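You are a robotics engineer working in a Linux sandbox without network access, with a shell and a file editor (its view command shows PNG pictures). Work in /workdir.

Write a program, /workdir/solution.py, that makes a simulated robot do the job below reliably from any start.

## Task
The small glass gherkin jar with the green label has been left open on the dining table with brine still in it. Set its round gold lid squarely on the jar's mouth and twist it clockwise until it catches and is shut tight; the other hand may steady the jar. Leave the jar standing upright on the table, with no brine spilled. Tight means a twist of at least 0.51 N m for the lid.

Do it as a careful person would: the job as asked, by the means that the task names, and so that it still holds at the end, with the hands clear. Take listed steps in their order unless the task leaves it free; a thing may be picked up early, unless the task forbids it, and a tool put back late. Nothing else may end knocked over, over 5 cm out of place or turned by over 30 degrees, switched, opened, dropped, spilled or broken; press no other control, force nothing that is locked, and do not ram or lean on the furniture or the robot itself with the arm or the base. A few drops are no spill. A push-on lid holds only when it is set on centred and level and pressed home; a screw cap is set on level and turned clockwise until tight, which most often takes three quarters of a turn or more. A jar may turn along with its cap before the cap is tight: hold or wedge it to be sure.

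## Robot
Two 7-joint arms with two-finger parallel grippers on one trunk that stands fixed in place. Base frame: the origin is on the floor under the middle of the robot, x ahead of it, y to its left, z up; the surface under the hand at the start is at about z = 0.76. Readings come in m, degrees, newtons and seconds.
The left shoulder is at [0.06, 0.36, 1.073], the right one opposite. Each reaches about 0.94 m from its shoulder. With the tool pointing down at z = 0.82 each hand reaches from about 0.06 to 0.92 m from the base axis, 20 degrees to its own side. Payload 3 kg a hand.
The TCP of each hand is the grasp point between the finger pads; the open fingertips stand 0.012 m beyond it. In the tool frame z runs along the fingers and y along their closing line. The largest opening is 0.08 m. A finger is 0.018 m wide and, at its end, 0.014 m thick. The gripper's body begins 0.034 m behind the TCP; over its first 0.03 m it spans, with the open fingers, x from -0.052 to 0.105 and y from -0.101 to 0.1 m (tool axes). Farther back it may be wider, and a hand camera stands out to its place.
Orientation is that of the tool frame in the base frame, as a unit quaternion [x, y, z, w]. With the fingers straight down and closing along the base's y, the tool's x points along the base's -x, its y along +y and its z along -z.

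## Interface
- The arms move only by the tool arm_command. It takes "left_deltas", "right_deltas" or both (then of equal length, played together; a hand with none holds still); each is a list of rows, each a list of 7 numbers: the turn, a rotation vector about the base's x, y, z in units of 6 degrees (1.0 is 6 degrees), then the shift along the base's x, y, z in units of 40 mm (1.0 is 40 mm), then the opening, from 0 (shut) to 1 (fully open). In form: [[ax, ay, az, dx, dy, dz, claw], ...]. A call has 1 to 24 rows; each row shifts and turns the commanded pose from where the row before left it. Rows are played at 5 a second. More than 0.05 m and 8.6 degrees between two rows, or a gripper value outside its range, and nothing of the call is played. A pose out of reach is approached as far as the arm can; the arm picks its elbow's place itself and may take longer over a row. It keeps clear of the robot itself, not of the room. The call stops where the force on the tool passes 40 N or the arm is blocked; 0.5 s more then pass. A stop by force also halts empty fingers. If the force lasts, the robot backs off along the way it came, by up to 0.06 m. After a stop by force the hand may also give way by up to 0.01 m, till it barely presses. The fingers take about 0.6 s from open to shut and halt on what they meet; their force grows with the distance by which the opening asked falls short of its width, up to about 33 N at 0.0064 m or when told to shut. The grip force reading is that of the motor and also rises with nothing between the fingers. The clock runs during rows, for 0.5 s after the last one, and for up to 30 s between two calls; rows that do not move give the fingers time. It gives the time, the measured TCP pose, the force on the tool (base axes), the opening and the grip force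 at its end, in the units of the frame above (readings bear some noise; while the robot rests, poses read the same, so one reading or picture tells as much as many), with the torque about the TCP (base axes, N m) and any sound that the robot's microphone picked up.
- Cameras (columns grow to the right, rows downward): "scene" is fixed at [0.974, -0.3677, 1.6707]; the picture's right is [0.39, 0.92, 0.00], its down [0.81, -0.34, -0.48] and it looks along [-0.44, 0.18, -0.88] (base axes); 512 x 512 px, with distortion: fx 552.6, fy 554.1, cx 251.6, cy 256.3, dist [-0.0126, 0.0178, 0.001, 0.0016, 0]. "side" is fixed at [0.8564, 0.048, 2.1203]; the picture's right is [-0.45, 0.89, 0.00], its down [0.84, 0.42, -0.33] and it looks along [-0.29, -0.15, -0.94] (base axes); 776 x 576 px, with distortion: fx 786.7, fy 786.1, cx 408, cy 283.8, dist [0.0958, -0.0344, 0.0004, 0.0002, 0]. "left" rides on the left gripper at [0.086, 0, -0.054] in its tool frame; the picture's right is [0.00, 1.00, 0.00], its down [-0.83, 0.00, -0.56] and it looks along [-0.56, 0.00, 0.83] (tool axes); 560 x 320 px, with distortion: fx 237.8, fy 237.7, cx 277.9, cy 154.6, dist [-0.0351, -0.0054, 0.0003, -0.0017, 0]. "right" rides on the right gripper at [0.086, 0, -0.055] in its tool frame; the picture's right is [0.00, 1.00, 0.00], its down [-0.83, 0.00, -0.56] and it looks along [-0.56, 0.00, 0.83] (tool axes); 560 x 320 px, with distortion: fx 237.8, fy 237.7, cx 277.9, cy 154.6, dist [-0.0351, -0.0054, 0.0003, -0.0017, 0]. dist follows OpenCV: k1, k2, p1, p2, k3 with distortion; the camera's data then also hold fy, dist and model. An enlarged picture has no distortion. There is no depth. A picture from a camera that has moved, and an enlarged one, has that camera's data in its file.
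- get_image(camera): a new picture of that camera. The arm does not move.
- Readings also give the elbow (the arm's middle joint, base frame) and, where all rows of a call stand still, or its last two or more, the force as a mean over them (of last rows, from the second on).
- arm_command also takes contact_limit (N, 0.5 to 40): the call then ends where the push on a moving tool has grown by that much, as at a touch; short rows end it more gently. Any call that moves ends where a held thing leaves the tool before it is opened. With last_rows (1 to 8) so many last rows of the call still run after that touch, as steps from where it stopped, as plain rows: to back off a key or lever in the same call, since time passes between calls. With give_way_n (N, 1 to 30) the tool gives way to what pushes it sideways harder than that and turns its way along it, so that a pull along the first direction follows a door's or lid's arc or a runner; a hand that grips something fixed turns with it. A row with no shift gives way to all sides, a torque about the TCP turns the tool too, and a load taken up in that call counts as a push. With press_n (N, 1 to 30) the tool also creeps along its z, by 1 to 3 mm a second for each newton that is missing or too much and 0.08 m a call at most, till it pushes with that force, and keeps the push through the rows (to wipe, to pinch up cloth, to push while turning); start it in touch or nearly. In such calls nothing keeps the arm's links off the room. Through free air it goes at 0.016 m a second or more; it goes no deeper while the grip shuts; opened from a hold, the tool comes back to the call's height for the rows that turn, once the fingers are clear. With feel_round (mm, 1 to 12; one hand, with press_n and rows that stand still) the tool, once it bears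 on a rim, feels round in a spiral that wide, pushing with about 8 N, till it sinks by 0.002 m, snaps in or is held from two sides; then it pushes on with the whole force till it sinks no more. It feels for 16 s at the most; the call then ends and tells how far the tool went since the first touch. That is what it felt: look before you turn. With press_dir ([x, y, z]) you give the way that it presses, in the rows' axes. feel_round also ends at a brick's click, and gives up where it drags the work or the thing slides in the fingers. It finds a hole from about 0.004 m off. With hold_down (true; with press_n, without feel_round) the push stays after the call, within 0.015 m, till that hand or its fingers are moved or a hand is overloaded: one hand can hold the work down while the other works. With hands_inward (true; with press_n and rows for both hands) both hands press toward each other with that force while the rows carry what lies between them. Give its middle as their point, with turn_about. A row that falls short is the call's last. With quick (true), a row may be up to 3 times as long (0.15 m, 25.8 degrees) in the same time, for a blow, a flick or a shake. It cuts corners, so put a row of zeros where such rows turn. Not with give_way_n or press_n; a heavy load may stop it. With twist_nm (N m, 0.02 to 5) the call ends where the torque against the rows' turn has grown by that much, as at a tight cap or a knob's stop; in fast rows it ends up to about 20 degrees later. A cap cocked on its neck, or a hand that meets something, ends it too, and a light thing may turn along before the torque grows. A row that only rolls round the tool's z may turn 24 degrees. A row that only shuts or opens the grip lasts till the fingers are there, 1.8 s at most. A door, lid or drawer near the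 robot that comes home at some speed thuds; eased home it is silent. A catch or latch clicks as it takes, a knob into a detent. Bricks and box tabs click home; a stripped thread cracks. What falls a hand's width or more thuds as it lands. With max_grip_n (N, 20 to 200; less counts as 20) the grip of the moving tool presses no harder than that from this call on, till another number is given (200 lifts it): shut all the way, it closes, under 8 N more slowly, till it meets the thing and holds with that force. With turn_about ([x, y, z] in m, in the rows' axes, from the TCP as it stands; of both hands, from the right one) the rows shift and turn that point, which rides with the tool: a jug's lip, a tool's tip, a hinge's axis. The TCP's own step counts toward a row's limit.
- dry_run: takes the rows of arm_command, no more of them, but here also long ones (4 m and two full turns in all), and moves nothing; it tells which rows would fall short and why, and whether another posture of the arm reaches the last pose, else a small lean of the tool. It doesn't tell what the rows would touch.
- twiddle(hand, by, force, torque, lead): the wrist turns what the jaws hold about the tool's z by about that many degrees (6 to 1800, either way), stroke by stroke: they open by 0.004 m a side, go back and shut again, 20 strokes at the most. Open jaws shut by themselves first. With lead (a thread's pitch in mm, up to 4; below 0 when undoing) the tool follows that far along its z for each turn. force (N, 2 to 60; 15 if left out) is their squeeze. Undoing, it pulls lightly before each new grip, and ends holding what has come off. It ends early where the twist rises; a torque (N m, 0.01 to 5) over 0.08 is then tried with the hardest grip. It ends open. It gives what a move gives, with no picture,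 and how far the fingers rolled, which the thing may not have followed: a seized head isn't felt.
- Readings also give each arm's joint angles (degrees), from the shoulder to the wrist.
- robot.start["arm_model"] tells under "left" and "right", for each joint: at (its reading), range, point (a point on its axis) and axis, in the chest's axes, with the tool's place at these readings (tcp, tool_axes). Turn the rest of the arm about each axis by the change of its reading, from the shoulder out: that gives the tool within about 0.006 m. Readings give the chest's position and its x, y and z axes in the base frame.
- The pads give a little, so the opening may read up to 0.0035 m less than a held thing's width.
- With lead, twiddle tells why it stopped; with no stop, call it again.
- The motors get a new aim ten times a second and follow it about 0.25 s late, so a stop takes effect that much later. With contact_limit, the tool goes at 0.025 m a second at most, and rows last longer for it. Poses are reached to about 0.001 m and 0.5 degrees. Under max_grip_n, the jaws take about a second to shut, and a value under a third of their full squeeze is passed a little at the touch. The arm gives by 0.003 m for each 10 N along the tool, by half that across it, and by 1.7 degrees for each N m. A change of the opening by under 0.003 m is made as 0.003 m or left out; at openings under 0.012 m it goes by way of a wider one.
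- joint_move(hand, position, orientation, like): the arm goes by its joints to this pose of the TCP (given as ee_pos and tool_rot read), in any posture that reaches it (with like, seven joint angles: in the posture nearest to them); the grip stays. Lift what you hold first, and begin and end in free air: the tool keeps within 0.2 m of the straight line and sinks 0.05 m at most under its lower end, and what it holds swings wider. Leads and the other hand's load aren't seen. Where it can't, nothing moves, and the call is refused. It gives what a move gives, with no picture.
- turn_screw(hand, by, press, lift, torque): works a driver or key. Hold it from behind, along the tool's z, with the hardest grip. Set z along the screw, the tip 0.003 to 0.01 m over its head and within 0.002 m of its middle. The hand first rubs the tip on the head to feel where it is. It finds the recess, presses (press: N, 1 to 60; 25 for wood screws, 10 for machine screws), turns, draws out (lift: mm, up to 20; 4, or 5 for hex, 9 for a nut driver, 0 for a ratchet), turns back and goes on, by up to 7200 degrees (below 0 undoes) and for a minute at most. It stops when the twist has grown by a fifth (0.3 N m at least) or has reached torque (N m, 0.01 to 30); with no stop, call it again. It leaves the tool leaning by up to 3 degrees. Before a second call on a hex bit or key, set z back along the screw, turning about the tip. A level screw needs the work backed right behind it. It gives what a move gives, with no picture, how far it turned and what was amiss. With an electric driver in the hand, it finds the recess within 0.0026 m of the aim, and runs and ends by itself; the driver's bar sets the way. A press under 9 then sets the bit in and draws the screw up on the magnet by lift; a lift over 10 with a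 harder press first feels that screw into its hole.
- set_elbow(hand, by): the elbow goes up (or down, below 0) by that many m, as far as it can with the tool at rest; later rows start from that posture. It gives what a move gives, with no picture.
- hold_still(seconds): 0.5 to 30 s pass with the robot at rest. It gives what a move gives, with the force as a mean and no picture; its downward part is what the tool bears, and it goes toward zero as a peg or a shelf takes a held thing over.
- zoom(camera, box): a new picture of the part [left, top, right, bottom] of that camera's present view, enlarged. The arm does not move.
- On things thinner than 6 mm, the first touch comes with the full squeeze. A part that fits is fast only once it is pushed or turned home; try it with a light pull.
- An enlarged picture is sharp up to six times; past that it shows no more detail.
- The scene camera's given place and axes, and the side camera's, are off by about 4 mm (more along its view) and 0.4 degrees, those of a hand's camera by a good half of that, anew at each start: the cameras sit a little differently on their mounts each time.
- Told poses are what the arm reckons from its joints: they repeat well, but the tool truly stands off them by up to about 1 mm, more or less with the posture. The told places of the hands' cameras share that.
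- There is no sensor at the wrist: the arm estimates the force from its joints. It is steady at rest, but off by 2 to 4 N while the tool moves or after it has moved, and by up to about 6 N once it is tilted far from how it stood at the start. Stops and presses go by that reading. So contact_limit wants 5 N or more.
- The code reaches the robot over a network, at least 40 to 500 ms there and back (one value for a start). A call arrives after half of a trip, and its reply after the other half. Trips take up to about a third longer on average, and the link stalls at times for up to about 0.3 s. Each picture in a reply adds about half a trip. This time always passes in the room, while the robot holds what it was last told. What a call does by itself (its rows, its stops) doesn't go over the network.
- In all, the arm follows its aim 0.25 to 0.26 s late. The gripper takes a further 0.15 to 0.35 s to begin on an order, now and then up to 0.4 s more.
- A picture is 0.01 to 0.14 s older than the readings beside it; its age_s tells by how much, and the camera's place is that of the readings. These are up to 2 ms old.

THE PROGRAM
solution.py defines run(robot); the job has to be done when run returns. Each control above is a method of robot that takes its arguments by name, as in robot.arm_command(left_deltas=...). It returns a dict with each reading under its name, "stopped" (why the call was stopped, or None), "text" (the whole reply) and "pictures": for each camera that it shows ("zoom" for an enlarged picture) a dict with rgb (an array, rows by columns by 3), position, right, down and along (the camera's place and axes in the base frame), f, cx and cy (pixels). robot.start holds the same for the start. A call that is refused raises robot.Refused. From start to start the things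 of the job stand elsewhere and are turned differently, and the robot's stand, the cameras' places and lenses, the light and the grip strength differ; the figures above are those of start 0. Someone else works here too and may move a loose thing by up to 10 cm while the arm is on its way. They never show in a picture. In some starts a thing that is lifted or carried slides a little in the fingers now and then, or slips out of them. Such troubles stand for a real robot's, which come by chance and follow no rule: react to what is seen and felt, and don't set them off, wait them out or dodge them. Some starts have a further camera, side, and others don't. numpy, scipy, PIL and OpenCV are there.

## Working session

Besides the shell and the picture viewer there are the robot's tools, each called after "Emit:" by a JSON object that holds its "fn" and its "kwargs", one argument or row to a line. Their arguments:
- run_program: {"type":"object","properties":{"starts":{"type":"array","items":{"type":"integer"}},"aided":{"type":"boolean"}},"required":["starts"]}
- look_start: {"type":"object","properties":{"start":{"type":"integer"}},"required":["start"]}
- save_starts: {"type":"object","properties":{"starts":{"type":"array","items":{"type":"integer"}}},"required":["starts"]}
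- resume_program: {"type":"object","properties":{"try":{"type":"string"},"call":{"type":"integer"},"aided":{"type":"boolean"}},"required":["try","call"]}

Start 0 reads:
clock: 0.0
left_ee_pos: [0.5531, 0.0287, 1.0546]
left_tool_rot: [0.0, 1.0, 0.0, 0.0]
left_contact_force: [0.0, 0.0, 0.0]
left_ft_torque: [0.0, 0.0, 0.0]
left_grip_width: 0.0799
left_grip_force: 0.0
left_joint angles: [27.3, 8.8, 7.0, 109.9, -1.3, 61.4, 34.8]
left_elbow: [0.1699, 0.2921, 1.373]
right_ee_pos: [0.3915, -0.4004, 1.066]
right_tool_rot: [0.0, 1.0, 0.0, 0.001]
right_contact_force: [0.0, 0.0, 0.0]
right_ft_torque: [0.0, 0.0, 0.0]
right_grip_width: 0.0799
right_grip_force: 0.0
right_joint angles: [-6.9, -39.1, 0.0, 155.6, 0.0, 63.4, -7.0]
right_elbow: [-0.0738, -0.3439, 1.3701]
chest position: [-0.0, -0.0001, 1.0731]
chest axes: [[1.0, 0.0, 0.0], [0.0, 1.0, 0.0], [0.0, 0.0, 1.0]]
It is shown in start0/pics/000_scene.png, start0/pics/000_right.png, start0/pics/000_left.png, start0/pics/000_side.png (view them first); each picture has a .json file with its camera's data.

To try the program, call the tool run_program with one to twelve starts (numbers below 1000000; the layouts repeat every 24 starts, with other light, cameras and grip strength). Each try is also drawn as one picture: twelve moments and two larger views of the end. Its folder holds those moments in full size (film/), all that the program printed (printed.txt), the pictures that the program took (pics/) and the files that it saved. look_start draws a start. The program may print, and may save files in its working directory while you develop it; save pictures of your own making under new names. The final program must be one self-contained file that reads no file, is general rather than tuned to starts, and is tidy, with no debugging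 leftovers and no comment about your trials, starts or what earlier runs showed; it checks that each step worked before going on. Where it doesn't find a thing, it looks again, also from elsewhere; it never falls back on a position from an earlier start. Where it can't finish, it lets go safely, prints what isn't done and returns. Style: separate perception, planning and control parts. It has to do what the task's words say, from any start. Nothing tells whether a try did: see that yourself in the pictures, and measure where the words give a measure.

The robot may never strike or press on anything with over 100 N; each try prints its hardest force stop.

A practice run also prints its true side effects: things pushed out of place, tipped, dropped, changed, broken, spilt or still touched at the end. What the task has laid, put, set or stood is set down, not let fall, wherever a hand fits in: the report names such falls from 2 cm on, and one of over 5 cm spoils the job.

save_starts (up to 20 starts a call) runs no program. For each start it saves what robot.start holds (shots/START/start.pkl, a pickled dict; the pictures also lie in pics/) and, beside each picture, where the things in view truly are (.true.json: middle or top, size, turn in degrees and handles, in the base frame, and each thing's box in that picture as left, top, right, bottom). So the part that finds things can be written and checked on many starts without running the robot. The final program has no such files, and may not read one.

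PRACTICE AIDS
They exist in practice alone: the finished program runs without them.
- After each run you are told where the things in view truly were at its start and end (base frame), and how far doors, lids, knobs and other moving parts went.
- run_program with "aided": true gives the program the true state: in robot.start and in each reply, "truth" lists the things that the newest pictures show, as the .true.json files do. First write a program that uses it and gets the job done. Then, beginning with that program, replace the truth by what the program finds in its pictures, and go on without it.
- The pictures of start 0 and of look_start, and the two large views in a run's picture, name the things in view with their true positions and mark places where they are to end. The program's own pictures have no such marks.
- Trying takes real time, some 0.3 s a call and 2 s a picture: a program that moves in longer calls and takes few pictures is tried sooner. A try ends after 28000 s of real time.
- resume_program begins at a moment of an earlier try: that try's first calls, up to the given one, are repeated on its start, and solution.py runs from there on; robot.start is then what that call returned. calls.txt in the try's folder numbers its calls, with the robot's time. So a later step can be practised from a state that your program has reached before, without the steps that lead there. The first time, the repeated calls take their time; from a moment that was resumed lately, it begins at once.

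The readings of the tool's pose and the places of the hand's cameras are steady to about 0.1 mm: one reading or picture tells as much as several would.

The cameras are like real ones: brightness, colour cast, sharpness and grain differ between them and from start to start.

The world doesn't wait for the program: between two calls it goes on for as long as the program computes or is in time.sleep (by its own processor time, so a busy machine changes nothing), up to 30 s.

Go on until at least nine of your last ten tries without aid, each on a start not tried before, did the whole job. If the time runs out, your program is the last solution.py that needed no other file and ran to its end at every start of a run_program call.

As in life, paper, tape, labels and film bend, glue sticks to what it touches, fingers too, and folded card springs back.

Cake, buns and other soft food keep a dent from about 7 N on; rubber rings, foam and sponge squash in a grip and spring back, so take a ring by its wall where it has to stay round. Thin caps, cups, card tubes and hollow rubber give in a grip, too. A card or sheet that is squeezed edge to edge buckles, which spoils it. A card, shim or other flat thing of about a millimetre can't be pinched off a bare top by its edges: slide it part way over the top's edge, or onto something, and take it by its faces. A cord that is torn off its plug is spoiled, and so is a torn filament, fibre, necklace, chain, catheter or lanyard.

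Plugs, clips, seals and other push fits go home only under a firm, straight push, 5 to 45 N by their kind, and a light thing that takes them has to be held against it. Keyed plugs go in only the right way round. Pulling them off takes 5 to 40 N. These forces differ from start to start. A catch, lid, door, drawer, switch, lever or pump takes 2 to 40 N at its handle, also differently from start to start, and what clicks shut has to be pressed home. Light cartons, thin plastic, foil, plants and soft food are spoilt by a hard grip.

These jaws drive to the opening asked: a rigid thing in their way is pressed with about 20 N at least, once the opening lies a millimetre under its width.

```bash
cd /workdir; ls -laR . | head -50; cat start0/pics/*.json; nproc; python3 -c "import cv2, scipy, numpy; print(cv2.__version__, scipy.__version__, numpy.__version__)"; pip list 2>/dev/null
```

```text
.:
total 16
drwxr-xr-x  4 agent agent 4096 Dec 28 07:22 .
drwxr-xr-x 22 root  root  4096 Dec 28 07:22 ..
drwxr-xr-x  2 agent agent 4096 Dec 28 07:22 pics
drwxr-xr-x  3 agent agent 4096 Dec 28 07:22 start0

./pics:
total 8
drwxr-xr-x 2 agent agent 4096 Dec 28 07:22 .
drwxr-xr-x 4 agent agent 4096 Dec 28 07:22 ..

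./start0:
total 12
drwxr-xr-x 3 agent agent 4096 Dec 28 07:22 .
drwxr-xr-x 4 agent agent 4096 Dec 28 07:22 ..
drwxr-xr-x 2 agent agent 4096 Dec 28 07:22 pics

./start0/pics:
total 1440
drwxr-xr-x 2 agent agent   4096 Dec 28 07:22 .
drwxr-xr-x 3 agent agent   4096 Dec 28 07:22 ..
-rw-r--r-- 1 agent agent    272 Jan  1  1970 000_left.json
-rw-r--r-- 1 agent agent 254198 Jan  1  1970 000_left.png
-rw-r--r-- 1 agent agent    275 Jan  1  1970 000_right.json
-rw-r--r-- 1 agent agent 222534 Jan  1  1970 000_right.png
-rw-r--r-- 1 agent agent    270 Jan  1  1970 000_scene.json
-rw-r--r-- 1 agent agent 384833 Jan  1  1970 000_scene.png
-rw-r--r-- 1 agent agent    275 Jan  1  1970 000_side.json
-rw-r--r-- 1 agent agent 580339 Jan  1  1970 000_side.png
{"position": [0.4669, 0.0289, 1.1087], "right": [-0.0018, 1.0, 0.0008], "down": [0.826, 0.001, 0.5636], "along": [0.5636, 0.0016, -0.826], "f": 237.8, "cx": 277.9, "cy": 154.6, "fy": 237.7, "dist": [-0.0351, -0.0054, 0.0003, -0.0017, 0], "model": "radial", "age_s": 0.088}{"position": [0.3056, -0.4002, 1.1202], "right": [-0.0026, 1.0, 0.0002], "down": [0.8251, 0.002, 0.5649], "along": [0.5649, 0.0017, -0.8251], "f": 237.8, "cx": 277.9, "cy": 154.6, "fy": 237.7, "dist": [-0.0351, -0.0054, 0.0003, -0.0017, 0], "model": "radial", "age_s": 0.095}{"position": [0.974, -0.3677, 1.6707], "right": [0.3871, 0.922, 0.0], "down": [0.81, -0.3401, -0.4778], "along": [-0.4406, 0.185, -0.8785], "f": 552.6, "cx": 251.6, "cy": 256.3, "fy": 554.1, "dist": [-0.0126, 0.0178, 0.001, 0.0016, 0], "model": "radial", "age_s": 0.108}{"position": [0.8564, 0.048, 2.1203], "right": [-0.4486, 0.8937, 0.0], "down": [0.8439, 0.4235, -0.3293], "along": [-0.2943, -0.1477, -0.9442], "f": 786.7, "cx": 408.0, "cy": 283.8, "fy": 786.1, "dist": [0.0958, -0.0344, 0.0004, 0.0002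, 0], "model": "radial", "age_s": 0.093}2
4.12.0 1.16.1 2.3.5
```

View /workdir/start0/pics/000_scene.png

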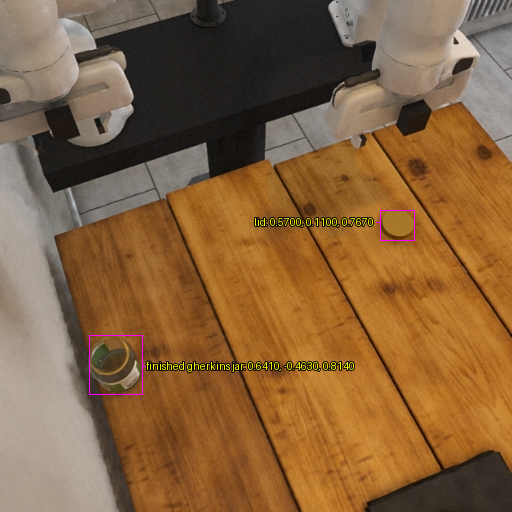

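View /workdir/start0/pics/000_side.png

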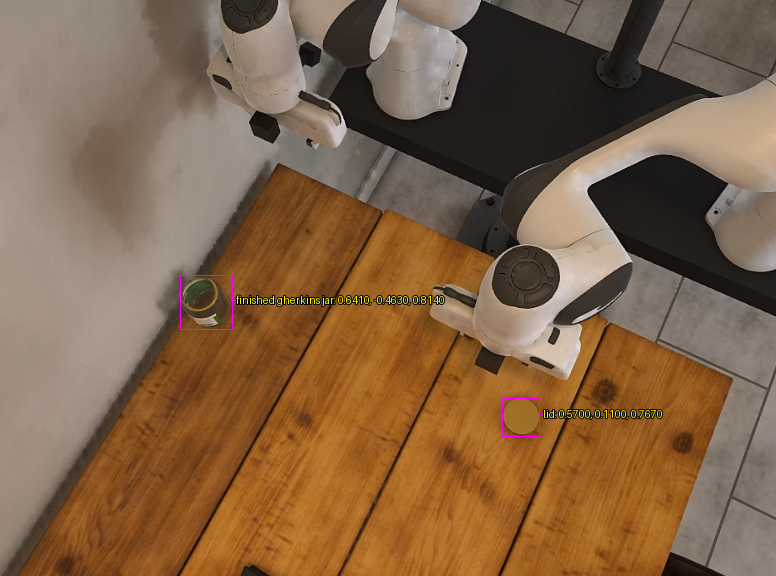

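View /workdir/start0/pics/000_left.png

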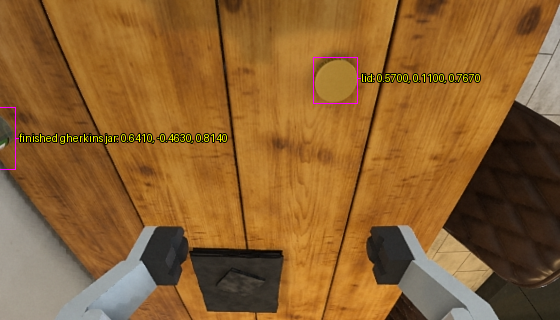

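View /workdir/start0/pics/000_right.png

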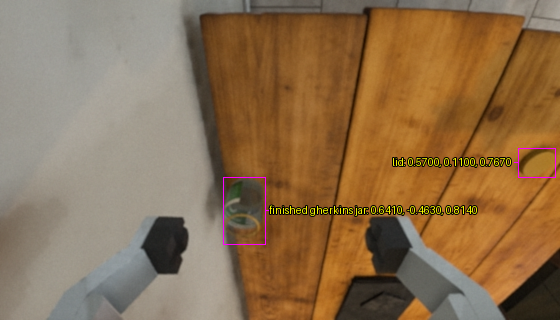

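Emit:
{"fn": "save_starts", "kwargs": {
  "starts": [0,1,2,3,4,5,6,7,8,9,10,11,12,13,14,15,16,17,18,19]
}}

```text
shots/0: start.pkl, pics/000_scene.true.json, pics/000_right.true.json, pics/000_left.true.json, pics/000_side.true.json
shots/1: start.pkl, pics/000_scene.true.json, pics/000_right.true.json, pics/000_left.true.json, pics/000_side.true.json
shots/2: start.pkl, pics/000_scene.true.json, pics/000_right.true.json, pics/000_left.true.json, pics/000_side.true.json
shots/3: start.pkl, pics/000_scene.true.json, pics/000_right.true.json, pics/000_left.true.json, pics/000_side.true.json
shots/4: start.pkl, pics/000_scene.true.json, pics/000_right.true.json, pics/000_left.true.json, pics/000_side.true.json
shots/5: start.pkl, pics/000_scene.true.json, pics/000_right.true.json, pics/000_left.true.json, pics/000_side.true.json
shots/6: start.pkl, pics/000_scene.true.json, pics/000_right.true.json, pics/000_left.true.json, pics/000_side.true.json
shots/7: start.pkl, pics/000_scene.true.json, pics/000_right.true.json, pics/000_left.true.json, pics/000_side.true.json
shots/8: start.pkl, pics/000_scene.true.json, pics/000_right.true.json, pics/000_left.true.json, pics/000_side.true.json
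shots/9: start.pkl, pics/000_scene.true.json, pics/000_right.true.json, pics/000_left.true.json, pics/000_side.true.json
shots/10: start.pkl, pics/000_scene.true.json, pics/000_right.true.json, pics/000_left.true.json, pics/000_side.true.json
shots/11: start.pkl, pics/000_scene.true.json, pics/000_right.true.json, pics/000_left.true.json, pics/000_side.true.json
shots/12: start.pkl, pics/000_scene.true.json, pics/000_right.true.json, pics/000_left.true.json, pics/000_side.true.json
shots/13: start.pkl, pics/000_scene.true.json, pics/000_right.true.json, pics/000_left.true.json, pics/000_side.true.json
shots/14: start.pkl, pics/000_scene.true.json, pics/000_right.true.json, pics/000_left.true.json, pics/000_side.true.json
shots/15: start.pkl, pics/000_scene.true.json, pics/000_right.true.json, pics/000_left.true.json, pics/000_side.true.json
shots/16: start.pkl, pics/000_scene.true.json, pics/000_right.true.json, pics/000_left.true.json, pics/000_side.true.json
shots/17: start.pkl, pics/000_scene.true.json, pics/000_right.true.json, pics/000_left.true.json, pics/000_side.true.json
shots/18: start.pkl, pics/000_scene.true.json, pics/000_right.true.json, pics/000_left.true.json
shots/19: start.pkl, pics/000_scene.true.json, pics/000_right.true.json, pics/000_left.true.json, pics/000_side.true.json
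```

```bash
cd /workdir; ls -R shots/0; for c in scene right left side; do cat shots/0/pics/000_$c.true.json; echo; done; python3 -c "
import pickle, numpy as np
d=pickle.load(open('shots/0/start.pkl','rb'))
for k,v in d.items():
    if k=='pictures':
        for c,p in v.items(): print(c,{a:(b.shape if a=='rgb' else b) for a,b in p.items()})
    else: print(repr(k),v)
"
```

```text
shots/0:
pics
start.pkl

shots/0/pics:
000_left.json
000_left.png
000_left.true.json
000_right.json
000_right.png
000_right.true.json
000_scene.json
000_scene.png
000_scene.true.json
000_side.json
000_side.png
000_side.true.json
{"time_s": 0.0, "things": [{"name": "finished gherkins jar", "centre": [0.641, -0.463, 0.814], "size": [0.072, 0.072, 0.108], "yaw": 37.0, "tilt": 0, "foot_top_z": [0.76, 0.868], "box": [89, 335, 142, 394]}, {"name": "lid", "centre": [0.57, 0.11, 0.767], "size": [0.061, 0.061, 0.014], "yaw": -90.0, "tilt": 0, "foot_top_z": [0.76, 0.774], "box": [380, 210, 414, 240]}]}
{"time_s": 0.0, "things": [{"name": "finished gherkins jar", "centre": [0.641, -0.463, 0.814], "size": [0.072, 0.072, 0.108], "yaw": 37.0, "tilt": 0, "foot_top_z": [0.76, 0.868], "box": [223, 177, 265, 244]}, {"name": "lid", "centre": [0.57, 0.11, 0.767], "size": [0.061, 0.061, 0.014], "yaw": -90.0, "tilt": 0, "foot_top_z": [0.76, 0.774], "box": [518, 148, 555, 177]}]}
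{"time_s": 0.0, "things": [{"name": "finished gherkins jar", "centre": [0.641, -0.463, 0.814], "size": [0.072, 0.072, 0.108], "yaw": 37.0, "tilt": 0, "foot_top_z": [0.76, 0.868], "box": [-29, 107, 15, 169]}, {"name": "lid", "centre": [0.57, 0.11, 0.767], "size": [0.061, 0.061, 0.014], "yaw": -90.0, "tilt": 0, "foot_top_z": [0.76, 0.774], "box": [313, 57, 357, 103]}]}
{"time_s": 0.0, "things": [{"name": "finished gherkins jar", "centre": [0.641, -0.463, 0.814], "size": [0.072, 0.072, 0.108], "yaw": 37.0, "tilt": 0, "foot_top_z": [0.76, 0.868], "box": [180, 275, 232, 329]}, {"name": "lid", "centre": [0.57, 0.11, 0.767], "size": [0.061, 0.061, 0.014], "yaw": -90.0, "tilt": 0, "foot_top_z": [0.76, 0.774], "box": [502, 398, 539, 436]}]}
'stopped' None
'text' clock: 0.0
left_ee_pos: [0.5531, 0.0287, 1.0546]
left_tool_rot: [0.0, 1.0, 0.0, 0.0]
left_contact_force: [0.0, 0.0, 0.0]
left_ft_torque: [0.0, 0.0, 0.0]
left_grip_width: 0.0799
left_grip_force: 0.0
left_joint angles: [27.3, 8.8, 7.0, 109.9, -1.3, 61.4, 34.8]
left_elbow: [0.1699, 0.2921, 1.373]
right_ee_pos: [0.3915, -0.4004, 1.066]
right_tool_rot: [0.0, 1.0, 0.0, 0.001]
right_contact_force: [0.0, 0.0, 0.0]
right_ft_torque: [0.0, 0.0, 0.0]
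right_grip_width: 0.0799
right_grip_force: 0.0
right_joint angles: [-6.9, -39.1, 0.0, 155.6, 0.0, 63.4, -7.0]
right_elbow: [-0.0738, -0.3439, 1.3701]
chest position: [-0.0, -0.0001, 1.0731]
chest axes: [[1.0, 0.0, 0.0], [0.0, 1.0, 0.0], [0.0, 0.0, 1.0]]
'clock' 0.0
'left_ee_pos' [0.5531, 0.0287, 1.0546]
'left_tool_rot' [0.0, 1.0, 0.0, 0.0]
'left_contact_force' [0.0, 0.0, 0.0]
'left_ft_torque' [0.0, 0.0, 0.0]
'left_grip_width' 0.0799
'left_grip_force' 0.0
'left_joint angles' [27.3, 8.8, 7.0, 109.9, -1.3, 61.4, 34.8]
'left_elbow' [0.1699, 0.2921, 1.373]
'right_ee_pos' [0.3915, -0.4004, 1.066]
'right_tool_rot' [0.0, 1.0, 0.0, 0.001]
'right_contact_force' [0.0, 0.0, 0.0]
'right_ft_torque' [0.0, 0.0, 0.0]
'right_grip_width' 0.0799
'right_grip_force' 0.0
'right_joint angles' [-6.9, -39.1, 0.0, 155.6, 0.0, 63.4, -7.0]
'right_elbow' [-0.0738, -0.3439, 1.3701]
'chest position' [-0.0, -0.0001, 1.0731]
'chest axes' [[1.0, 0.0, 0.0], [0.0, 1.0, 0.0], [0.0, 0.0, 1.0]]
scene {'position': array([ 0.974 , -0.3677,  1.6707]), 'right': array([0.3871, 0.922 , 0.    ]), 'down': array([ 0.81  , -0.3401, -0.4778]), 'along': array([-0.4406,  0.185 , -0.8785]), 'f': 552.6, 'cx': 251.6, 'cy': 256.3, 'fy': 554.1, 'dist': array([-0.0126,  0.0178,  0.001 ,  0.0016,  0.    ]), 'model': 'radial', 'age_s': 0.108, 'rgb': (512, 512, 3)}
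right {'position': array([ 0.3056, -0.4002,  1.1202]), 'right': array([-2.6e-03,  1.0e+00,  2.0e-04]), 'down': array([0.8251, 0.002 , 0.5649]), 'along': array([ 0.5649,  0.0017, -0.8251]), 'f': 237.8, 'cx': 277.9, 'cy': 154.6, 'fy': 237.7, 'dist': array([-0.0351, -0.0054,  0.0003, -0.0017,  0.    ]), 'model': 'radial', 'age_s': 0.095, 'rgb': (320, 560, 3)}
left {'position': array([0.4669, 0.0289, 1.1087]), 'right': array([-1.8e-03,  1.0e+00,  8.0e-04]), 'down': array([0.826 , 0.001 , 0.5636]), 'along': array([ 0.5636,  0.0016, -0.826 ]), 'f': 237.8, 'cx': 277.9, 'cy': 154.6, 'fy': 237.7, 'dist': array([-0.0351, -0.0054,  0.0003, -0.0017,  0.    ]), 'model': 'radial', 'age_s': 0.088, 'rgb': (320, 560, 3)}
side {'position': array([0.8564, 0.048 , 2.1203]), 'right': array([-0.4486,  0.8937,  0.    ]), 'down': array([ 0.8439,  0.4235, -0.3293]), 'along': array([-0.2943, -0.1477, -0.9442]), 'f': 786.7, 'cx': 408.0, 'cy': 283.8, 'fy': 786.1, 'dist': array([ 0.0958, -0.0344,  0.0004,  0.0002,  0.    ]), 'model': 'radial', 'age_s': 0.093, 'rgb': (576, 776, 3)}
'arm_model' {'left': {'at': [27.28, 8.76, 6.98, 109.88, -1.26, 61.42, 34.77], 'range': [[-164.0, 164.0], [-99.0, 99.0], [-164.0, 164.0], [6.0, 174.0], [-164.0, 164.0], [-33.0, 179.0], [-209.0, 119.0]], 'point': [[0.06, 0.36, 0.0], [0.06, 0.36, 0.0], [0.1028, 0.3379, 0.3123], [0.1701, 0.2919, 0.2998], [0.4806, 0.0787, 0.1886], [0.4806, 0.0787, 0.1886], [0.553, 0.0285, 0.0816]], 'axis': [[0.0, 0.0, -1.0], [0.4583, 0.8888, 0.0], [-0.1354, 0.0698, -0.9883], [0.5616, 0.8272, -0.0185], [-0.7216, 0.5006, 0.4783], [0.5704, 0.8214, 0.0008], [-0.0006, -0.0006, 1.0]], 'slides': [False, False, False, False, False, False, False], 'tcp': [0.553, 0.0286, -0.0184], 'tool_axes': [[-1.0, 0.0, -0.0006], [0.0, 1.0, 0.0006], [0.0006, 0.0006, -1.0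]]}, 'right': {'at': [-6.94, -39.06, 0.02, 155.57, 0.03, 63.37, -6.98], 'range': [[-164.0, 164.0], [-99.0, 99.0], [-164.0, 164.0], [6.0, 174.0], [-164.0, 164.0], [-33.0, 179.0], [-209.0, 119.0]], 'point': [[0.06, -0.36, 0.0], [0.06, -0.36, 0.0], [-0.1377, -0.3359, 0.2454], [-0.0741, -0.3437, 0.2974], [0.3036, -0.3895, 0.1998], [0.3036, -0.3895, 0.1998], [0.3912, -0.4001, 0.093]], 'axis': [[0.0, 0.0, 1.0], [0.1208, 0.9927, 0.0], [-0.6255, 0.0761, 0.7765], [0.1205, 0.9927, -0.0002], [0.8883, -0.1079, -0.4463], [0.1207, 0.9927, 0.0002], [0.0021, 0.0, -1.0]], 'slides': [False, False, False, False, False, False, False], 'tcp': [0.3914, -0.4001, -0.007], 'tool_axes': [[-1.0, -0.0009, -0.0021], [-0.0009, 1.0, 0.0], [0.0021, 0.0, -1.0]]}}
```

Emit:
{"fn": "save_starts", "kwargs": {
  "starts": [20,21,22,23,24,25,26,27,28,29,30,31,32,33,34,35,36,37,38,39]
}}

```text
shots/20: start.pkl, pics/000_scene.true.json, pics/000_right.true.json, pics/000_left.true.json, pics/000_side.true.json
shots/21: start.pkl, pics/000_scene.true.json, pics/000_right.true.json, pics/000_left.true.json
shots/22: start.pkl, pics/000_scene.true.json, pics/000_right.true.json, pics/000_left.true.json
shots/23: start.pkl, pics/000_scene.true.json, pics/000_right.true.json, pics/000_left.true.json
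shots/24: start.pkl, pics/000_scene.true.json, pics/000_right.true.json, pics/000_left.true.json
shots/25: start.pkl, pics/000_scene.true.json, pics/000_right.true.json, pics/000_left.true.json, pics/000_side.true.json
shots/26: start.pkl, pics/000_scene.true.json, pics/000_right.true.json, pics/000_left.true.json, pics/000_side.true.json
shots/27: start.pkl, pics/000_scene.true.json, pics/000_right.true.json, pics/000_left.true.json
shots/28: start.pkl, pics/000_scene.true.json, pics/000_right.true.json, pics/000_left.true.json, pics/000_side.true.json
shots/29: start.pkl, pics/000_scene.true.json, pics/000_right.true.json, pics/000_left.true.json, pics/000_side.true.json
shots/30: start.pkl, pics/000_scene.true.json, pics/000_right.true.json, pics/000_left.true.json
shots/31: start.pkl, pics/000_scene.true.json, pics/000_right.true.json, pics/000_left.true.json
shots/32: start.pkl, pics/000_scene.true.json, pics/000_right.true.json, pics/000_left.true.json, pics/000_side.true.json
shots/33: start.pkl, pics/000_scene.true.json, pics/000_right.true.json, pics/000_left.true.json, pics/000_side.true.json
shots/34: start.pkl, pics/000_scene.true.json, pics/000_right.true.json, pics/000_left.true.json
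shots/35: start.pkl, pics/000_scene.true.json, pics/000_right.true.json, pics/000_left.true.json
shots/36: start.pkl, pics/000_scene.true.json, pics/000_right.true.json, pics/000_left.true.json, pics/000_side.true.json
shots/37: start.pkl, pics/000_scene.true.json, pics/000_right.true.json, pics/000_left.true.json, pics/000_side.true.json
shots/38: start.pkl, pics/000_scene.true.json, pics/000_right.true.json, pics/000_left.true.json, pics/000_side.true.json
shots/39: start.pkl, pics/000_scene.true.json, pics/000_right.true.json, pics/000_left.true.json, pics/000_side.true.json
```

```bash
cd /workdir; cat > lst.py <<'E'
import pickle, numpy as np, json, glob, os
for s in sorted(int(x) for x in os.listdir('shots')):
    d=pickle.load(open(f'shots/{s}/start.pkl','rb'))
    T={}
    seen={}
    for c in d['pictures']:
        for t in json.load(open(f'shots/{s}/pics/000_{c}.true.json'))['things']:
            T[t['name']]=t; seen.setdefault(t['name'],[]).append(c)
    print(s, 'L',d['left_ee_pos'],'R',d['right_ee_pos'], 'chest', d['chest position'], {c:p['rgb'].shape[:2] for c,p in d['pictures'].items()})
    for n,t in T.items(): print('    ',n,t['centre'],t['size'],t['yaw'],t['tilt'],t['foot_top_z'],seen[n])
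E
python3 lst.py
```

```text
0 L [0.5531, 0.0287, 1.0546] R [0.3915, -0.4004, 1.066] chest [-0.0, -0.0001, 1.0731] {'scene': (512, 512), 'right': (320, 560), 'left': (320, 560), 'side': (576, 776)}
     finished gherkins jar [0.641, -0.463, 0.814] [0.072, 0.072, 0.108] 37.0 0 [0.76, 0.868] ['scene', 'right', 'left', 'side']
     lid [0.57, 0.11, 0.767] [0.061, 0.061, 0.014] -90.0 0 [0.76, 0.774] ['scene', 'right', 'left', 'side']
1 L [0.4076, -0.0499, 1.1083] R [0.4195, -0.4345, 1.0604] chest [-0.0001, -0.0001, 1.0731] {'scene': (512, 512), 'right': (320, 560), 'left': (320, 560), 'side': (576, 776)}
     finished gherkins jar [0.626, -0.518, 0.814] [0.072, 0.072, 0.108] 127.0 0 [0.76, 0.868] ['scene', 'right', 'left', 'side']
     lid [0.47, 0.01, 0.767] [0.061, 0.061, 0.014] -90.0 0 [0.76, 0.774] ['scene', 'right', 'left', 'side']
2 L [0.522, 0.1404, 1.0714] R [0.4783, -0.2683, 1.0822] chest [0.0, -0.0001, 1.0729] {'scene': (512, 512), 'right': (320, 560), 'left': (320, 560), 'side': (576, 776)}
     finished gherkins jar [0.765, -0.115, 0.814] [0.072, 0.072, 0.108] 115.0 0 [0.76, 0.868] ['scene', 'right', 'left', 'side']
     lid [0.608, 0.057, 0.767] [0.061, 0.061, 0.014] -45.0 0 [0.76, 0.774] ['scene', 'right', 'left', 'side']
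3 L [0.5624, 0.1708, 1.0711] R [0.4697, -0.2608, 1.0579] chest [-0.0001, 0.0001, 1.0729] {'scene': (512, 512), 'right': (320, 560), 'left': (320, 560), 'side': (576, 776)}
     finished gherkins jar [0.634, -0.182, 0.814] [0.072, 0.072, 0.108] -68.0 0 [0.76, 0.868] ['scene', 'right', 'left', 'side']
     lid [0.573, 0.092, 0.767] [0.061, 0.061, 0.014] -45.0 0 [0.76, 0.774] ['scene', 'right', 'left', 'side']
4 L [0.539, 0.2075, 1.09] R [0.6245, -0.2422, 1.01] chest [-0.0001, 0.0, 1.0729] {'scene': (512, 512), 'right': (320, 560), 'left': (320, 560), 'side': (576, 776)}
     finished gherkins jar [0.634, -0.024, 0.814] [0.072, 0.072, 0.108] 1.0 0 [0.76, 0.868] ['scene', 'right', 'left', 'side']
     lid [0.608, 0.128, 0.767] [0.061, 0.061, 0.014] -45.0 0 [0.76, 0.774] ['scene', 'right', 'left', 'side']
5 L [0.6002, 0.1573, 1.0774] R [0.4767, -0.2229, 1.0603] chest [0.0001, 0.0001, 1.0731] {'scene': (512, 512), 'right': (320, 560), 'left': (320, 560), 'side': (576, 776)}
     finished gherkins jar [0.784, -0.162, 0.814] [0.072, 0.072, 0.108] -149.0 0 [0.76, 0.868] ['scene', 'right', 'left', 'side']
     lid [0.608, 0.057, 0.767] [0.061, 0.061, 0.014] -45.0 0 [0.76, 0.774] ['scene', 'right', 'left', 'side']
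6 L [0.5335, 0.1338, 1.0042] R [0.5071, -0.3055, 1.1079] chest [-0.0001, 0.0001, 1.0731] {'scene': (512, 512), 'right': (320, 560), 'left': (320, 560), 'side': (576, 776)}
     finished gherkins jar [0.572, -0.092, 0.814] [0.072, 0.072, 0.108] -94.0 0 [0.76, 0.868] ['scene', 'right', 'left', 'side']
     lid [0.643, 0.021, 0.767] [0.061, 0.061, 0.014] -45.0 0 [0.76, 0.774] ['scene', 'right', 'left', 'side']
7 L [0.521, 0.1211, 1.0998] R [0.4988, -0.2164, 1.0408] chest [-0.0001, 0.0, 1.0731] {'scene': (512, 512), 'right': (320, 560), 'left': (320, 560), 'side': (576, 776)}
     finished gherkins jar [0.59, -0.109, 0.814] [0.072, 0.072, 0.108] 73.0 0 [0.76, 0.868] ['scene', 'right', 'left', 'side']
     lid [0.608, 0.057, 0.767] [0.061, 0.061, 0.014] -45.0 0 [0.76, 0.774] ['scene', 'right', 'left', 'side']
8 L [0.4082, 0.0427, 1.0924] R [0.5366, -0.3349, 1.0509] chest [0.0001, 0.0001, 1.073] {'scene': (512, 512), 'right': (320, 560), 'left': (320, 560), 'side': (576, 776)}
     finished gherkins jar [0.676, -0.253, 0.814] [0.072, 0.072, 0.108] 104.0 0 [0.76, 0.868] ['scene', 'right', 'left', 'side']
     lid [0.608, 0.057, 0.767] [0.061, 0.061, 0.014] -45.0 0 [0.76, 0.774] ['scene', 'right', 'left', 'side']
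9 L [0.4848, 0.2454, 1.0849] R [0.5749, -0.1798, 1.0706] chest [-0.0001, 0.0, 1.073] {'scene': (512, 512), 'right': (320, 560), 'left': (320, 560), 'side': (576, 776)}
     finished gherkins jar [0.793, 0.113, 0.814] [0.072, 0.072, 0.108] 140.0 0 [0.76, 0.868] ['scene', 'right', 'left', 'side']
     lid [0.608, 0.057, 0.767] [0.061, 0.061, 0.014] -45.0 0 [0.76, 0.774] ['scene', 'right', 'left', 'side']
10 L [0.6618, 0.1825, 1.1091] R [0.5366, -0.2021, 1.0241] chest [-0.0001, 0.0001, 1.073] {'scene': (512, 512), 'right': (320, 560), 'left': (320, 560), 'side': (576, 776)}
     finished gherkins jar [0.747, -0.135, 0.814] [0.072, 0.072, 0.108] -70.0 0 [0.76, 0.868] ['scene', 'right', 'left', 'side']
     lid [0.608, 0.198, 0.767] [0.061, 0.061, 0.014] -45.0 0 [0.76, 0.774] ['scene', 'right', 'left', 'side']
11 L [0.5834, 0.1476, 1.0099] R [0.4964, -0.3413, 1.0722] chest [0.0001, -0.0001, 1.073] {'scene': (512, 512), 'right': (320, 560), 'left': (320, 560), 'side': (576, 776)}
     finished gherkins jar [0.723, -0.254, 0.814] [0.072, 0.072, 0.108] -48.0 0 [0.76, 0.868] ['scene', 'right', 'left', 'side']
     lid [0.679, 0.057, 0.767] [0.061, 0.061, 0.014] -45.0 0 [0.76, 0.774] ['scene', 'right', 'left', 'side']
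12 L [0.6187, 0.0441, 1.0476] R [0.5098, -0.3822, 1.1081] chest [-0.0001, 0.0001, 1.073] {'scene': (512, 512), 'right': (320, 560), 'left': (320, 560), 'side': (576, 776)}
     finished gherkins jar [0.714, -0.303, 0.814] [0.072, 0.072, 0.108] 8.0 0 [0.76, 0.868] ['scene', 'right', 'left', 'side']
     lid [0.608, 0.057, 0.767] [0.061, 0.061, 0.014] -45.0 0 [0.76, 0.774] ['scene', 'right', 'left', 'side']
13 L [0.532, 0.1821, 1.0325] R [0.4801, -0.2327, 1.0838] chest [-0.0, -0.0002, 1.0728] {'scene': (512, 512), 'right': (320, 560), 'left': (320, 560), 'side': (576, 776)}
     finished gherkins jar [0.655, -0.13, 0.814] [0.072, 0.072, 0.108] -70.0 0 [0.76, 0.868] ['scene', 'right', 'left', 'side']
     lid [0.643, 0.092, 0.767] [0.061, 0.061, 0.014] -45.0 0 [0.76, 0.774] ['scene', 'right', 'left', 'side']
14 L [0.5078, 0.1572, 1.0313] R [0.533, -0.2519, 1.0329] chest [-0.0001, -0.0001, 1.0731] {'scene': (512, 512), 'right': (320, 560), 'left': (320, 560), 'side': (576, 776)}
     finished gherkins jar [0.751, -0.098, 0.814] [0.072, 0.072, 0.108] -137.0 0 [0.76, 0.868] ['scene', 'right', 'left', 'side']
     lid [0.573, 0.092, 0.767] [0.061, 0.061, 0.014] -45.0 0 [0.76, 0.774] ['scene', 'right', 'left', 'side']
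15 L [0.5938, 0.1874, 1.0714] R [0.4596, -0.2816, 1.0632] chest [-0.0001, 0.0, 1.073] {'scene': (512, 512), 'right': (320, 560), 'left': (320, 560), 'side': (576, 776)}
     finished gherkins jar [0.545, -0.101, 0.814] [0.072, 0.072, 0.108] 171.0 0 [0.76, 0.868] ['scene', 'right', 'left', 'side']
     lid [0.643, 0.021, 0.767] [0.061, 0.061, 0.014] -45.0 0 [0.76, 0.774] ['scene', 'right', 'left', 'side']
16 L [0.6385, 0.1919, 1.0495] R [0.4949, -0.1709, 1.1057] chest [-0.0001, -0.0002, 1.0731] {'scene': (512, 512), 'right': (320, 560), 'left': (320, 560), 'side': (576, 776)}
     finished gherkins jar [0.775, -0.041, 0.814] [0.072, 0.072, 0.108] -143.0 0 [0.76, 0.868] ['scene', 'right', 'left', 'side']
     lid [0.643, 0.021, 0.767] [0.061, 0.061, 0.014] -45.0 0 [0.76, 0.774] ['scene', 'right', 'left', 'side']
17 L [0.6357, 0.1285, 1.0405] R [0.496, -0.3234, 1.0557] chest [0.0001, 0.0001, 1.073] {'scene': (512, 512), 'right': (320, 560), 'left': (320, 560), 'side': (576, 776)}
     finished gherkins jar [0.655, -0.164, 0.814] [0.072, 0.072, 0.108] 15.0 0 [0.76, 0.868] ['scene', 'right', 'left', 'side']
     lid [0.643, 0.092, 0.767] [0.061, 0.061, 0.014] -45.0 0 [0.76, 0.774] ['scene', 'right', 'left', 'side']
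18 L [0.6493, 0.2364, 1.1085] R [0.4748, -0.2316, 1.0493] chest [-0.0001, 0.0002, 1.0729] {'scene': (512, 512), 'right': (320, 560), 'left': (320, 560)}
     finished gherkins jar [0.728, -0.097, 0.814] [0.072, 0.072, 0.108] -83.0 0 [0.76, 0.868] ['scene', 'right', 'left']
     lid [0.679, 0.057, 0.767] [0.061, 0.061, 0.014] -45.0 0 [0.76, 0.774] ['scene', 'right', 'left']
19 L [0.5007, 0.1665, 1.042] R [0.555, -0.2652, 1.0892] chest [0.0, 0.0, 1.073] {'scene': (512, 512), 'right': (320, 560), 'left': (320, 560), 'side': (576, 776)}
     finished gherkins jar [0.732, -0.179, 0.814] [0.072, 0.072, 0.108] 165.0 0 [0.76, 0.868] ['scene', 'right', 'left', 'side']
     lid [0.573, 0.092, 0.767] [0.061, 0.061, 0.014] -45.0 0 [0.76, 0.774] ['scene', 'right', 'left', 'side']
20 L [0.5553, 0.1469, 1.0057] R [0.5347, -0.2017, 1.0306] chest [0.0, 0.0001, 1.0731] {'scene': (512, 512), 'right': (320, 560), 'left': (320, 560), 'side': (576, 776)}
     finished gherkins jar [0.792, -0.116, 0.814] [0.072, 0.072, 0.108] -27.0 0 [0.76, 0.868] ['scene', 'right', 'left', 'side']
     lid [0.47, 0.11, 0.767] [0.061, 0.061, 0.014] -90.0 0 [0.76, 0.774] ['scene', 'right', 'left', 'side']
21 L [0.5881, 0.1457, 1.0733] R [0.5589, -0.26, 1.1056] chest [-0.0, 0.0001, 1.073] {'scene': (512, 512), 'right': (320, 560), 'left': (320, 560)}
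     finished gherkins jar [0.73, -0.128, 0.814] [0.072, 0.072, 0.108] -25.0 0 [0.76, 0.868] ['scene', 'right', 'left']
     lid [0.573, 0.092, 0.767] [0.061, 0.061, 0.014] -45.0 0 [0.76, 0.774] ['scene', 'right', 'left']
22 L [0.5992, 0.1516, 1.0084] R [0.5369, -0.4184, 1.0325] chest [0.0001, 0.0, 1.0729] {'scene': (512, 512), 'right': (320, 560), 'left': (320, 560)}
     finished gherkins jar [0.639, -0.269, 0.814] [0.072, 0.072, 0.108] 15.0 0 [0.76, 0.868] ['scene', 'right', 'left']
     lid [0.67, 0.11, 0.767] [0.061, 0.061, 0.014] -90.0 0 [0.76, 0.774] ['scene', 'right', 'left']
23 L [0.5037, 0.2558, 1.0239] R [0.5645, -0.1755, 1.0195] chest [-0.0001, 0.0, 1.0731] {'scene': (512, 512), 'right': (320, 560), 'left': (320, 560)}
     finished gherkins jar [0.865, 0.055, 0.814] [0.072, 0.072, 0.108] -4.0 0 [0.76, 0.868] ['scene', 'right', 'left']
     lid [0.643, 0.021, 0.767] [0.061, 0.061, 0.014] -45.0 0 [0.76, 0.774] ['scene', 'right', 'left']
24 L [0.5853, -0.0158, 1.0849] R [0.3536, -0.3324, 1.0577] chest [-0.0, 0.0, 1.073] {'scene': (512, 512), 'right': (320, 560), 'left': (320, 560)}
     finished gherkins jar [0.641, -0.463, 0.814] [0.072, 0.072, 0.108] 37.0 0 [0.76, 0.868] ['scene', 'right', 'left']
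     lid [0.57, 0.11, 0.767] [0.061, 0.061, 0.014] -90.0 0 [0.76, 0.774] ['scene', 'right', 'left']
25 L [0.4781, -0.0832, 1.0276] R [0.4497, -0.4671, 1.0884] chest [-0.0, 0.0, 1.0731] {'scene': (512, 512), 'right': (320, 560), 'left': (320, 560), 'side': (576, 776)}
     finished gherkins jar [0.626, -0.518, 0.814] [0.072, 0.072, 0.108] 127.0 0 [0.76, 0.868] ['scene', 'right', 'left', 'side']
     lid [0.47, 0.01, 0.767] [0.061, 0.061, 0.014] -90.0 0 [0.76, 0.774] ['scene', 'right', 'left', 'side']
26 L [0.5375, 0.1832, 0.9998] R [0.5416, -0.3212, 1.0864] chest [0.0001, 0.0001, 1.0728] {'scene': (512, 512), 'right': (320, 560), 'left': (320, 560), 'side': (576, 776)}
     finished gherkins jar [0.765, -0.115, 0.814] [0.072, 0.072, 0.108] 115.0 0 [0.76, 0.868] ['scene', 'right', 'left', 'side']
     lid [0.608, 0.057, 0.767] [0.061, 0.061, 0.014] -45.0 0 [0.76, 0.774] ['scene', 'right', 'left', 'side']
27 L [0.6176, 0.1718, 1.0822] R [0.568, -0.3948, 1.0671] chest [0.0001, 0.0001, 1.0732] {'scene': (512, 512), 'right': (320, 560), 'left': (320, 560)}
     finished gherkins jar [0.634, -0.182, 0.814] [0.072, 0.072, 0.108] -68.0 0 [0.76, 0.868] ['scene', 'right', 'left']
     lid [0.573, 0.092, 0.767] [0.061, 0.061, 0.014] -45.0 0 [0.76, 0.774] ['scene', 'right', 'left']
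28 L [0.5016, 0.1806, 1.0821] R [0.513, -0.1939, 1.0874] chest [-0.0001, 0.0001, 1.0729] {'scene': (512, 512), 'right': (320, 560), 'left': (320, 560), 'side': (576, 776)}
     finished gherkins jar [0.634, -0.024, 0.814] [0.072, 0.072, 0.108] 1.0 0 [0.76, 0.868] ['scene', 'right', 'left', 'side']
     lid [0.608, 0.128, 0.767] [0.061, 0.061, 0.014] -45.0 0 [0.76, 0.774] ['scene', 'right', 'left', 'side']
29 L [0.5323, 0.1284, 1.0369] R [0.4872, -0.2613, 1.0004] chest [-0.0, 0.0001, 1.073] {'scene': (512, 512), 'right': (320, 560), 'left': (320, 560), 'side': (576, 776)}
     finished gherkins jar [0.784, -0.162, 0.814] [0.072, 0.072, 0.108] -149.0 0 [0.76, 0.868] ['scene', 'right', 'left', 'side']
     lid [0.608, 0.057, 0.767] [0.061, 0.061, 0.014] -45.0 0 [0.76, 0.774] ['scene', 'right', 'left', 'side']
30 L [0.5845, 0.2002, 1.008] R [0.6089, -0.3131, 1.0776] chest [0.0001, -0.0001, 1.0731] {'scene': (512, 512), 'right': (320, 560), 'left': (320, 560)}
     finished gherkins jar [0.572, -0.092, 0.814] [0.072, 0.072, 0.108] -94.0 0 [0.76, 0.868] ['scene', 'right', 'left']
     lid [0.643, 0.021, 0.767] [0.061, 0.061, 0.014] -45.0 0 [0.76, 0.774] ['scene', 'right', 'left']
31 L [0.5145, 0.2227, 1.0086] R [0.4579, -0.274, 1.0736] chest [0.0001, 0.0, 1.073] {'scene': (512, 512), 'right': (320, 560), 'left': (320, 560)}
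     finished gherkins jar [0.59, -0.109, 0.814] [0.072, 0.072, 0.108] 73.0 0 [0.76, 0.868] ['scene', 'right', 'left']
     lid [0.608, 0.057, 0.767] [0.061, 0.061, 0.014] -45.0 0 [0.76, 0.774] ['scene', 'right', 'left']
32 L [0.4085, 0.0425, 1.1033] R [0.5202, -0.4055, 1.0394] chest [0.0001, -0.0, 1.0732] {'scene': (512, 512), 'right': (320, 560), 'left': (320, 560), 'side': (576, 776)}
     finished gherkins jar [0.676, -0.253, 0.814] [0.072, 0.072, 0.108] 104.0 0 [0.76, 0.868] ['scene', 'right', 'left', 'side']
     lid [0.608, 0.057, 0.767] [0.061, 0.061, 0.014] -45.0 0 [0.76, 0.774] ['scene', 'right', 'left', 'side']
33 L [0.4821, 0.3207, 1.0965] R [0.5437, -0.1082, 1.0465] chest [0.0001, -0.0001, 1.0731] {'scene': (512, 512), 'right': (320, 560), 'left': (320, 560), 'side': (576, 776)}
     finished gherkins jar [0.793, 0.113, 0.814] [0.072, 0.072, 0.108] 140.0 0 [0.76, 0.868] ['scene', 'right', 'left', 'side']
     lid [0.608, 0.057, 0.767] [0.061, 0.061, 0.014] -45.0 0 [0.76, 0.774] ['scene', 'right', 'left', 'side']
34 L [0.5774, 0.2581, 1.0937] R [0.4868, -0.2346, 1.0937] chest [0.0001, 0.0, 1.073] {'scene': (512, 512), 'right': (320, 560), 'left': (320, 560)}
     finished gherkins jar [0.747, -0.136, 0.814] [0.072, 0.072, 0.108] -70.0 0 [0.76, 0.868] ['scene', 'right', 'left']
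     lid [0.608, 0.198, 0.767] [0.061, 0.061, 0.014] -45.0 0 [0.76, 0.774] ['scene', 'right', 'left']
35 L [0.6349, 0.1031, 1.0729] R [0.5611, -0.4158, 1.0228] chest [-0.0003, -0.0001, 1.0732] {'scene': (512, 512), 'right': (320, 560), 'left': (320, 560)}
     finished gherkins jar [0.723, -0.254, 0.814] [0.072, 0.072, 0.108] -48.0 0 [0.76, 0.868] ['scene', 'right', 'left']
     lid [0.679, 0.057, 0.767] [0.061, 0.061, 0.014] -45.0 0 [0.76, 0.774] ['scene', 'right', 'left']
36 L [0.6585, 0.0363, 1.0199] R [0.5533, -0.3891, 1.0236] chest [-0.0, 0.0, 1.0731] {'scene': (512, 512), 'right': (320, 560), 'left': (320, 560), 'side': (576, 776)}
     finished gherkins jar [0.714, -0.302, 0.814] [0.072, 0.072, 0.108] 8.0 0 [0.76, 0.868] ['scene', 'right', 'left', 'side']
     lid [0.608, 0.057, 0.767] [0.061, 0.061, 0.014] -45.0 0 [0.76, 0.774] ['scene', 'right', 'left', 'side']
37 L [0.6, 0.2251, 1.1022] R [0.4779, -0.2169, 1.0377] chest [-0.0, -0.0001, 1.073] {'scene': (512, 512), 'right': (320, 560), 'left': (320, 560), 'side': (576, 776)}
     finished gherkins jar [0.655, -0.13, 0.814] [0.072, 0.072, 0.108] -70.0 0 [0.76, 0.868] ['scene', 'right', 'left', 'side']
     lid [0.643, 0.092, 0.767] [0.061, 0.061, 0.014] -45.0 0 [0.76, 0.774] ['scene', 'right', 'left', 'side']
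38 L [0.6243, 0.2817, 1.0976] R [0.6376, -0.2584, 1.0031] chest [-0.0001, -0.0001, 1.0731] {'scene': (512, 512), 'right': (320, 560), 'left': (320, 560), 'side': (576, 776)}
     finished gherkins jar [0.751, -0.097, 0.814] [0.072, 0.072, 0.108] -137.0 0 [0.76, 0.868] ['scene', 'right', 'left', 'side']
     lid [0.573, 0.092, 0.767] [0.061, 0.061, 0.014] -45.0 0 [0.76, 0.774] ['scene', 'right', 'left', 'side']
39 L [0.5531, 0.2165, 1.0845] R [0.5741, -0.3536, 1.0356] chest [-0.0001, 0.0001, 1.0731] {'scene': (512, 512), 'right': (320, 560), 'left': (320, 560), 'side': (576, 776)}
     finished gherkins jar [0.545, -0.101, 0.814] [0.072, 0.072, 0.108] 171.0 0 [0.76, 0.868] ['scene', 'right', 'left', 'side']
     lid [0.643, 0.021, 0.767] [0.061, 0.061, 0.014] -45.0 0 [0.76, 0.774] ['scene', 'right', 'left', 'side']
```

```bash
cd /workdir; mkdir -p v; cat > mont.py <<'E'
import pickle, numpy as np, cv2, sys
def mont(ims, cols):
    h=max(i.shape[0] for i in ims); w=max(i.shape[1] for i in ims)
    rows=(len(ims)+cols-1)//cols
    M=np.zeros((rows*h,cols*w,3),np.uint8)
    for k,i in enumerate(ims): M[k//cols*h:k//cols*h+i.shape[0],k%cols*w:k%cols*w+i.shape[1]]=i
    return M
if __name__=='__main__':
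    for n,ss in enumerate([range(0,12),range(12,24)]):
        ims=[]
        for s in ss:
            d=pickle.load(open(f'shots/{s}/start.pkl','rb'))
            im=d['pictures']['scene']['rgb'][:,:,::-1].copy()
            cv2.putText(im,str(s),(5,25),0,0.9,(0,255,255),2)
            ims.append(im)
        cv2.imwrite(f'v/scene{n}.png',mont(ims,4))
E
python3 mont.py
```

```text
(no output)
```

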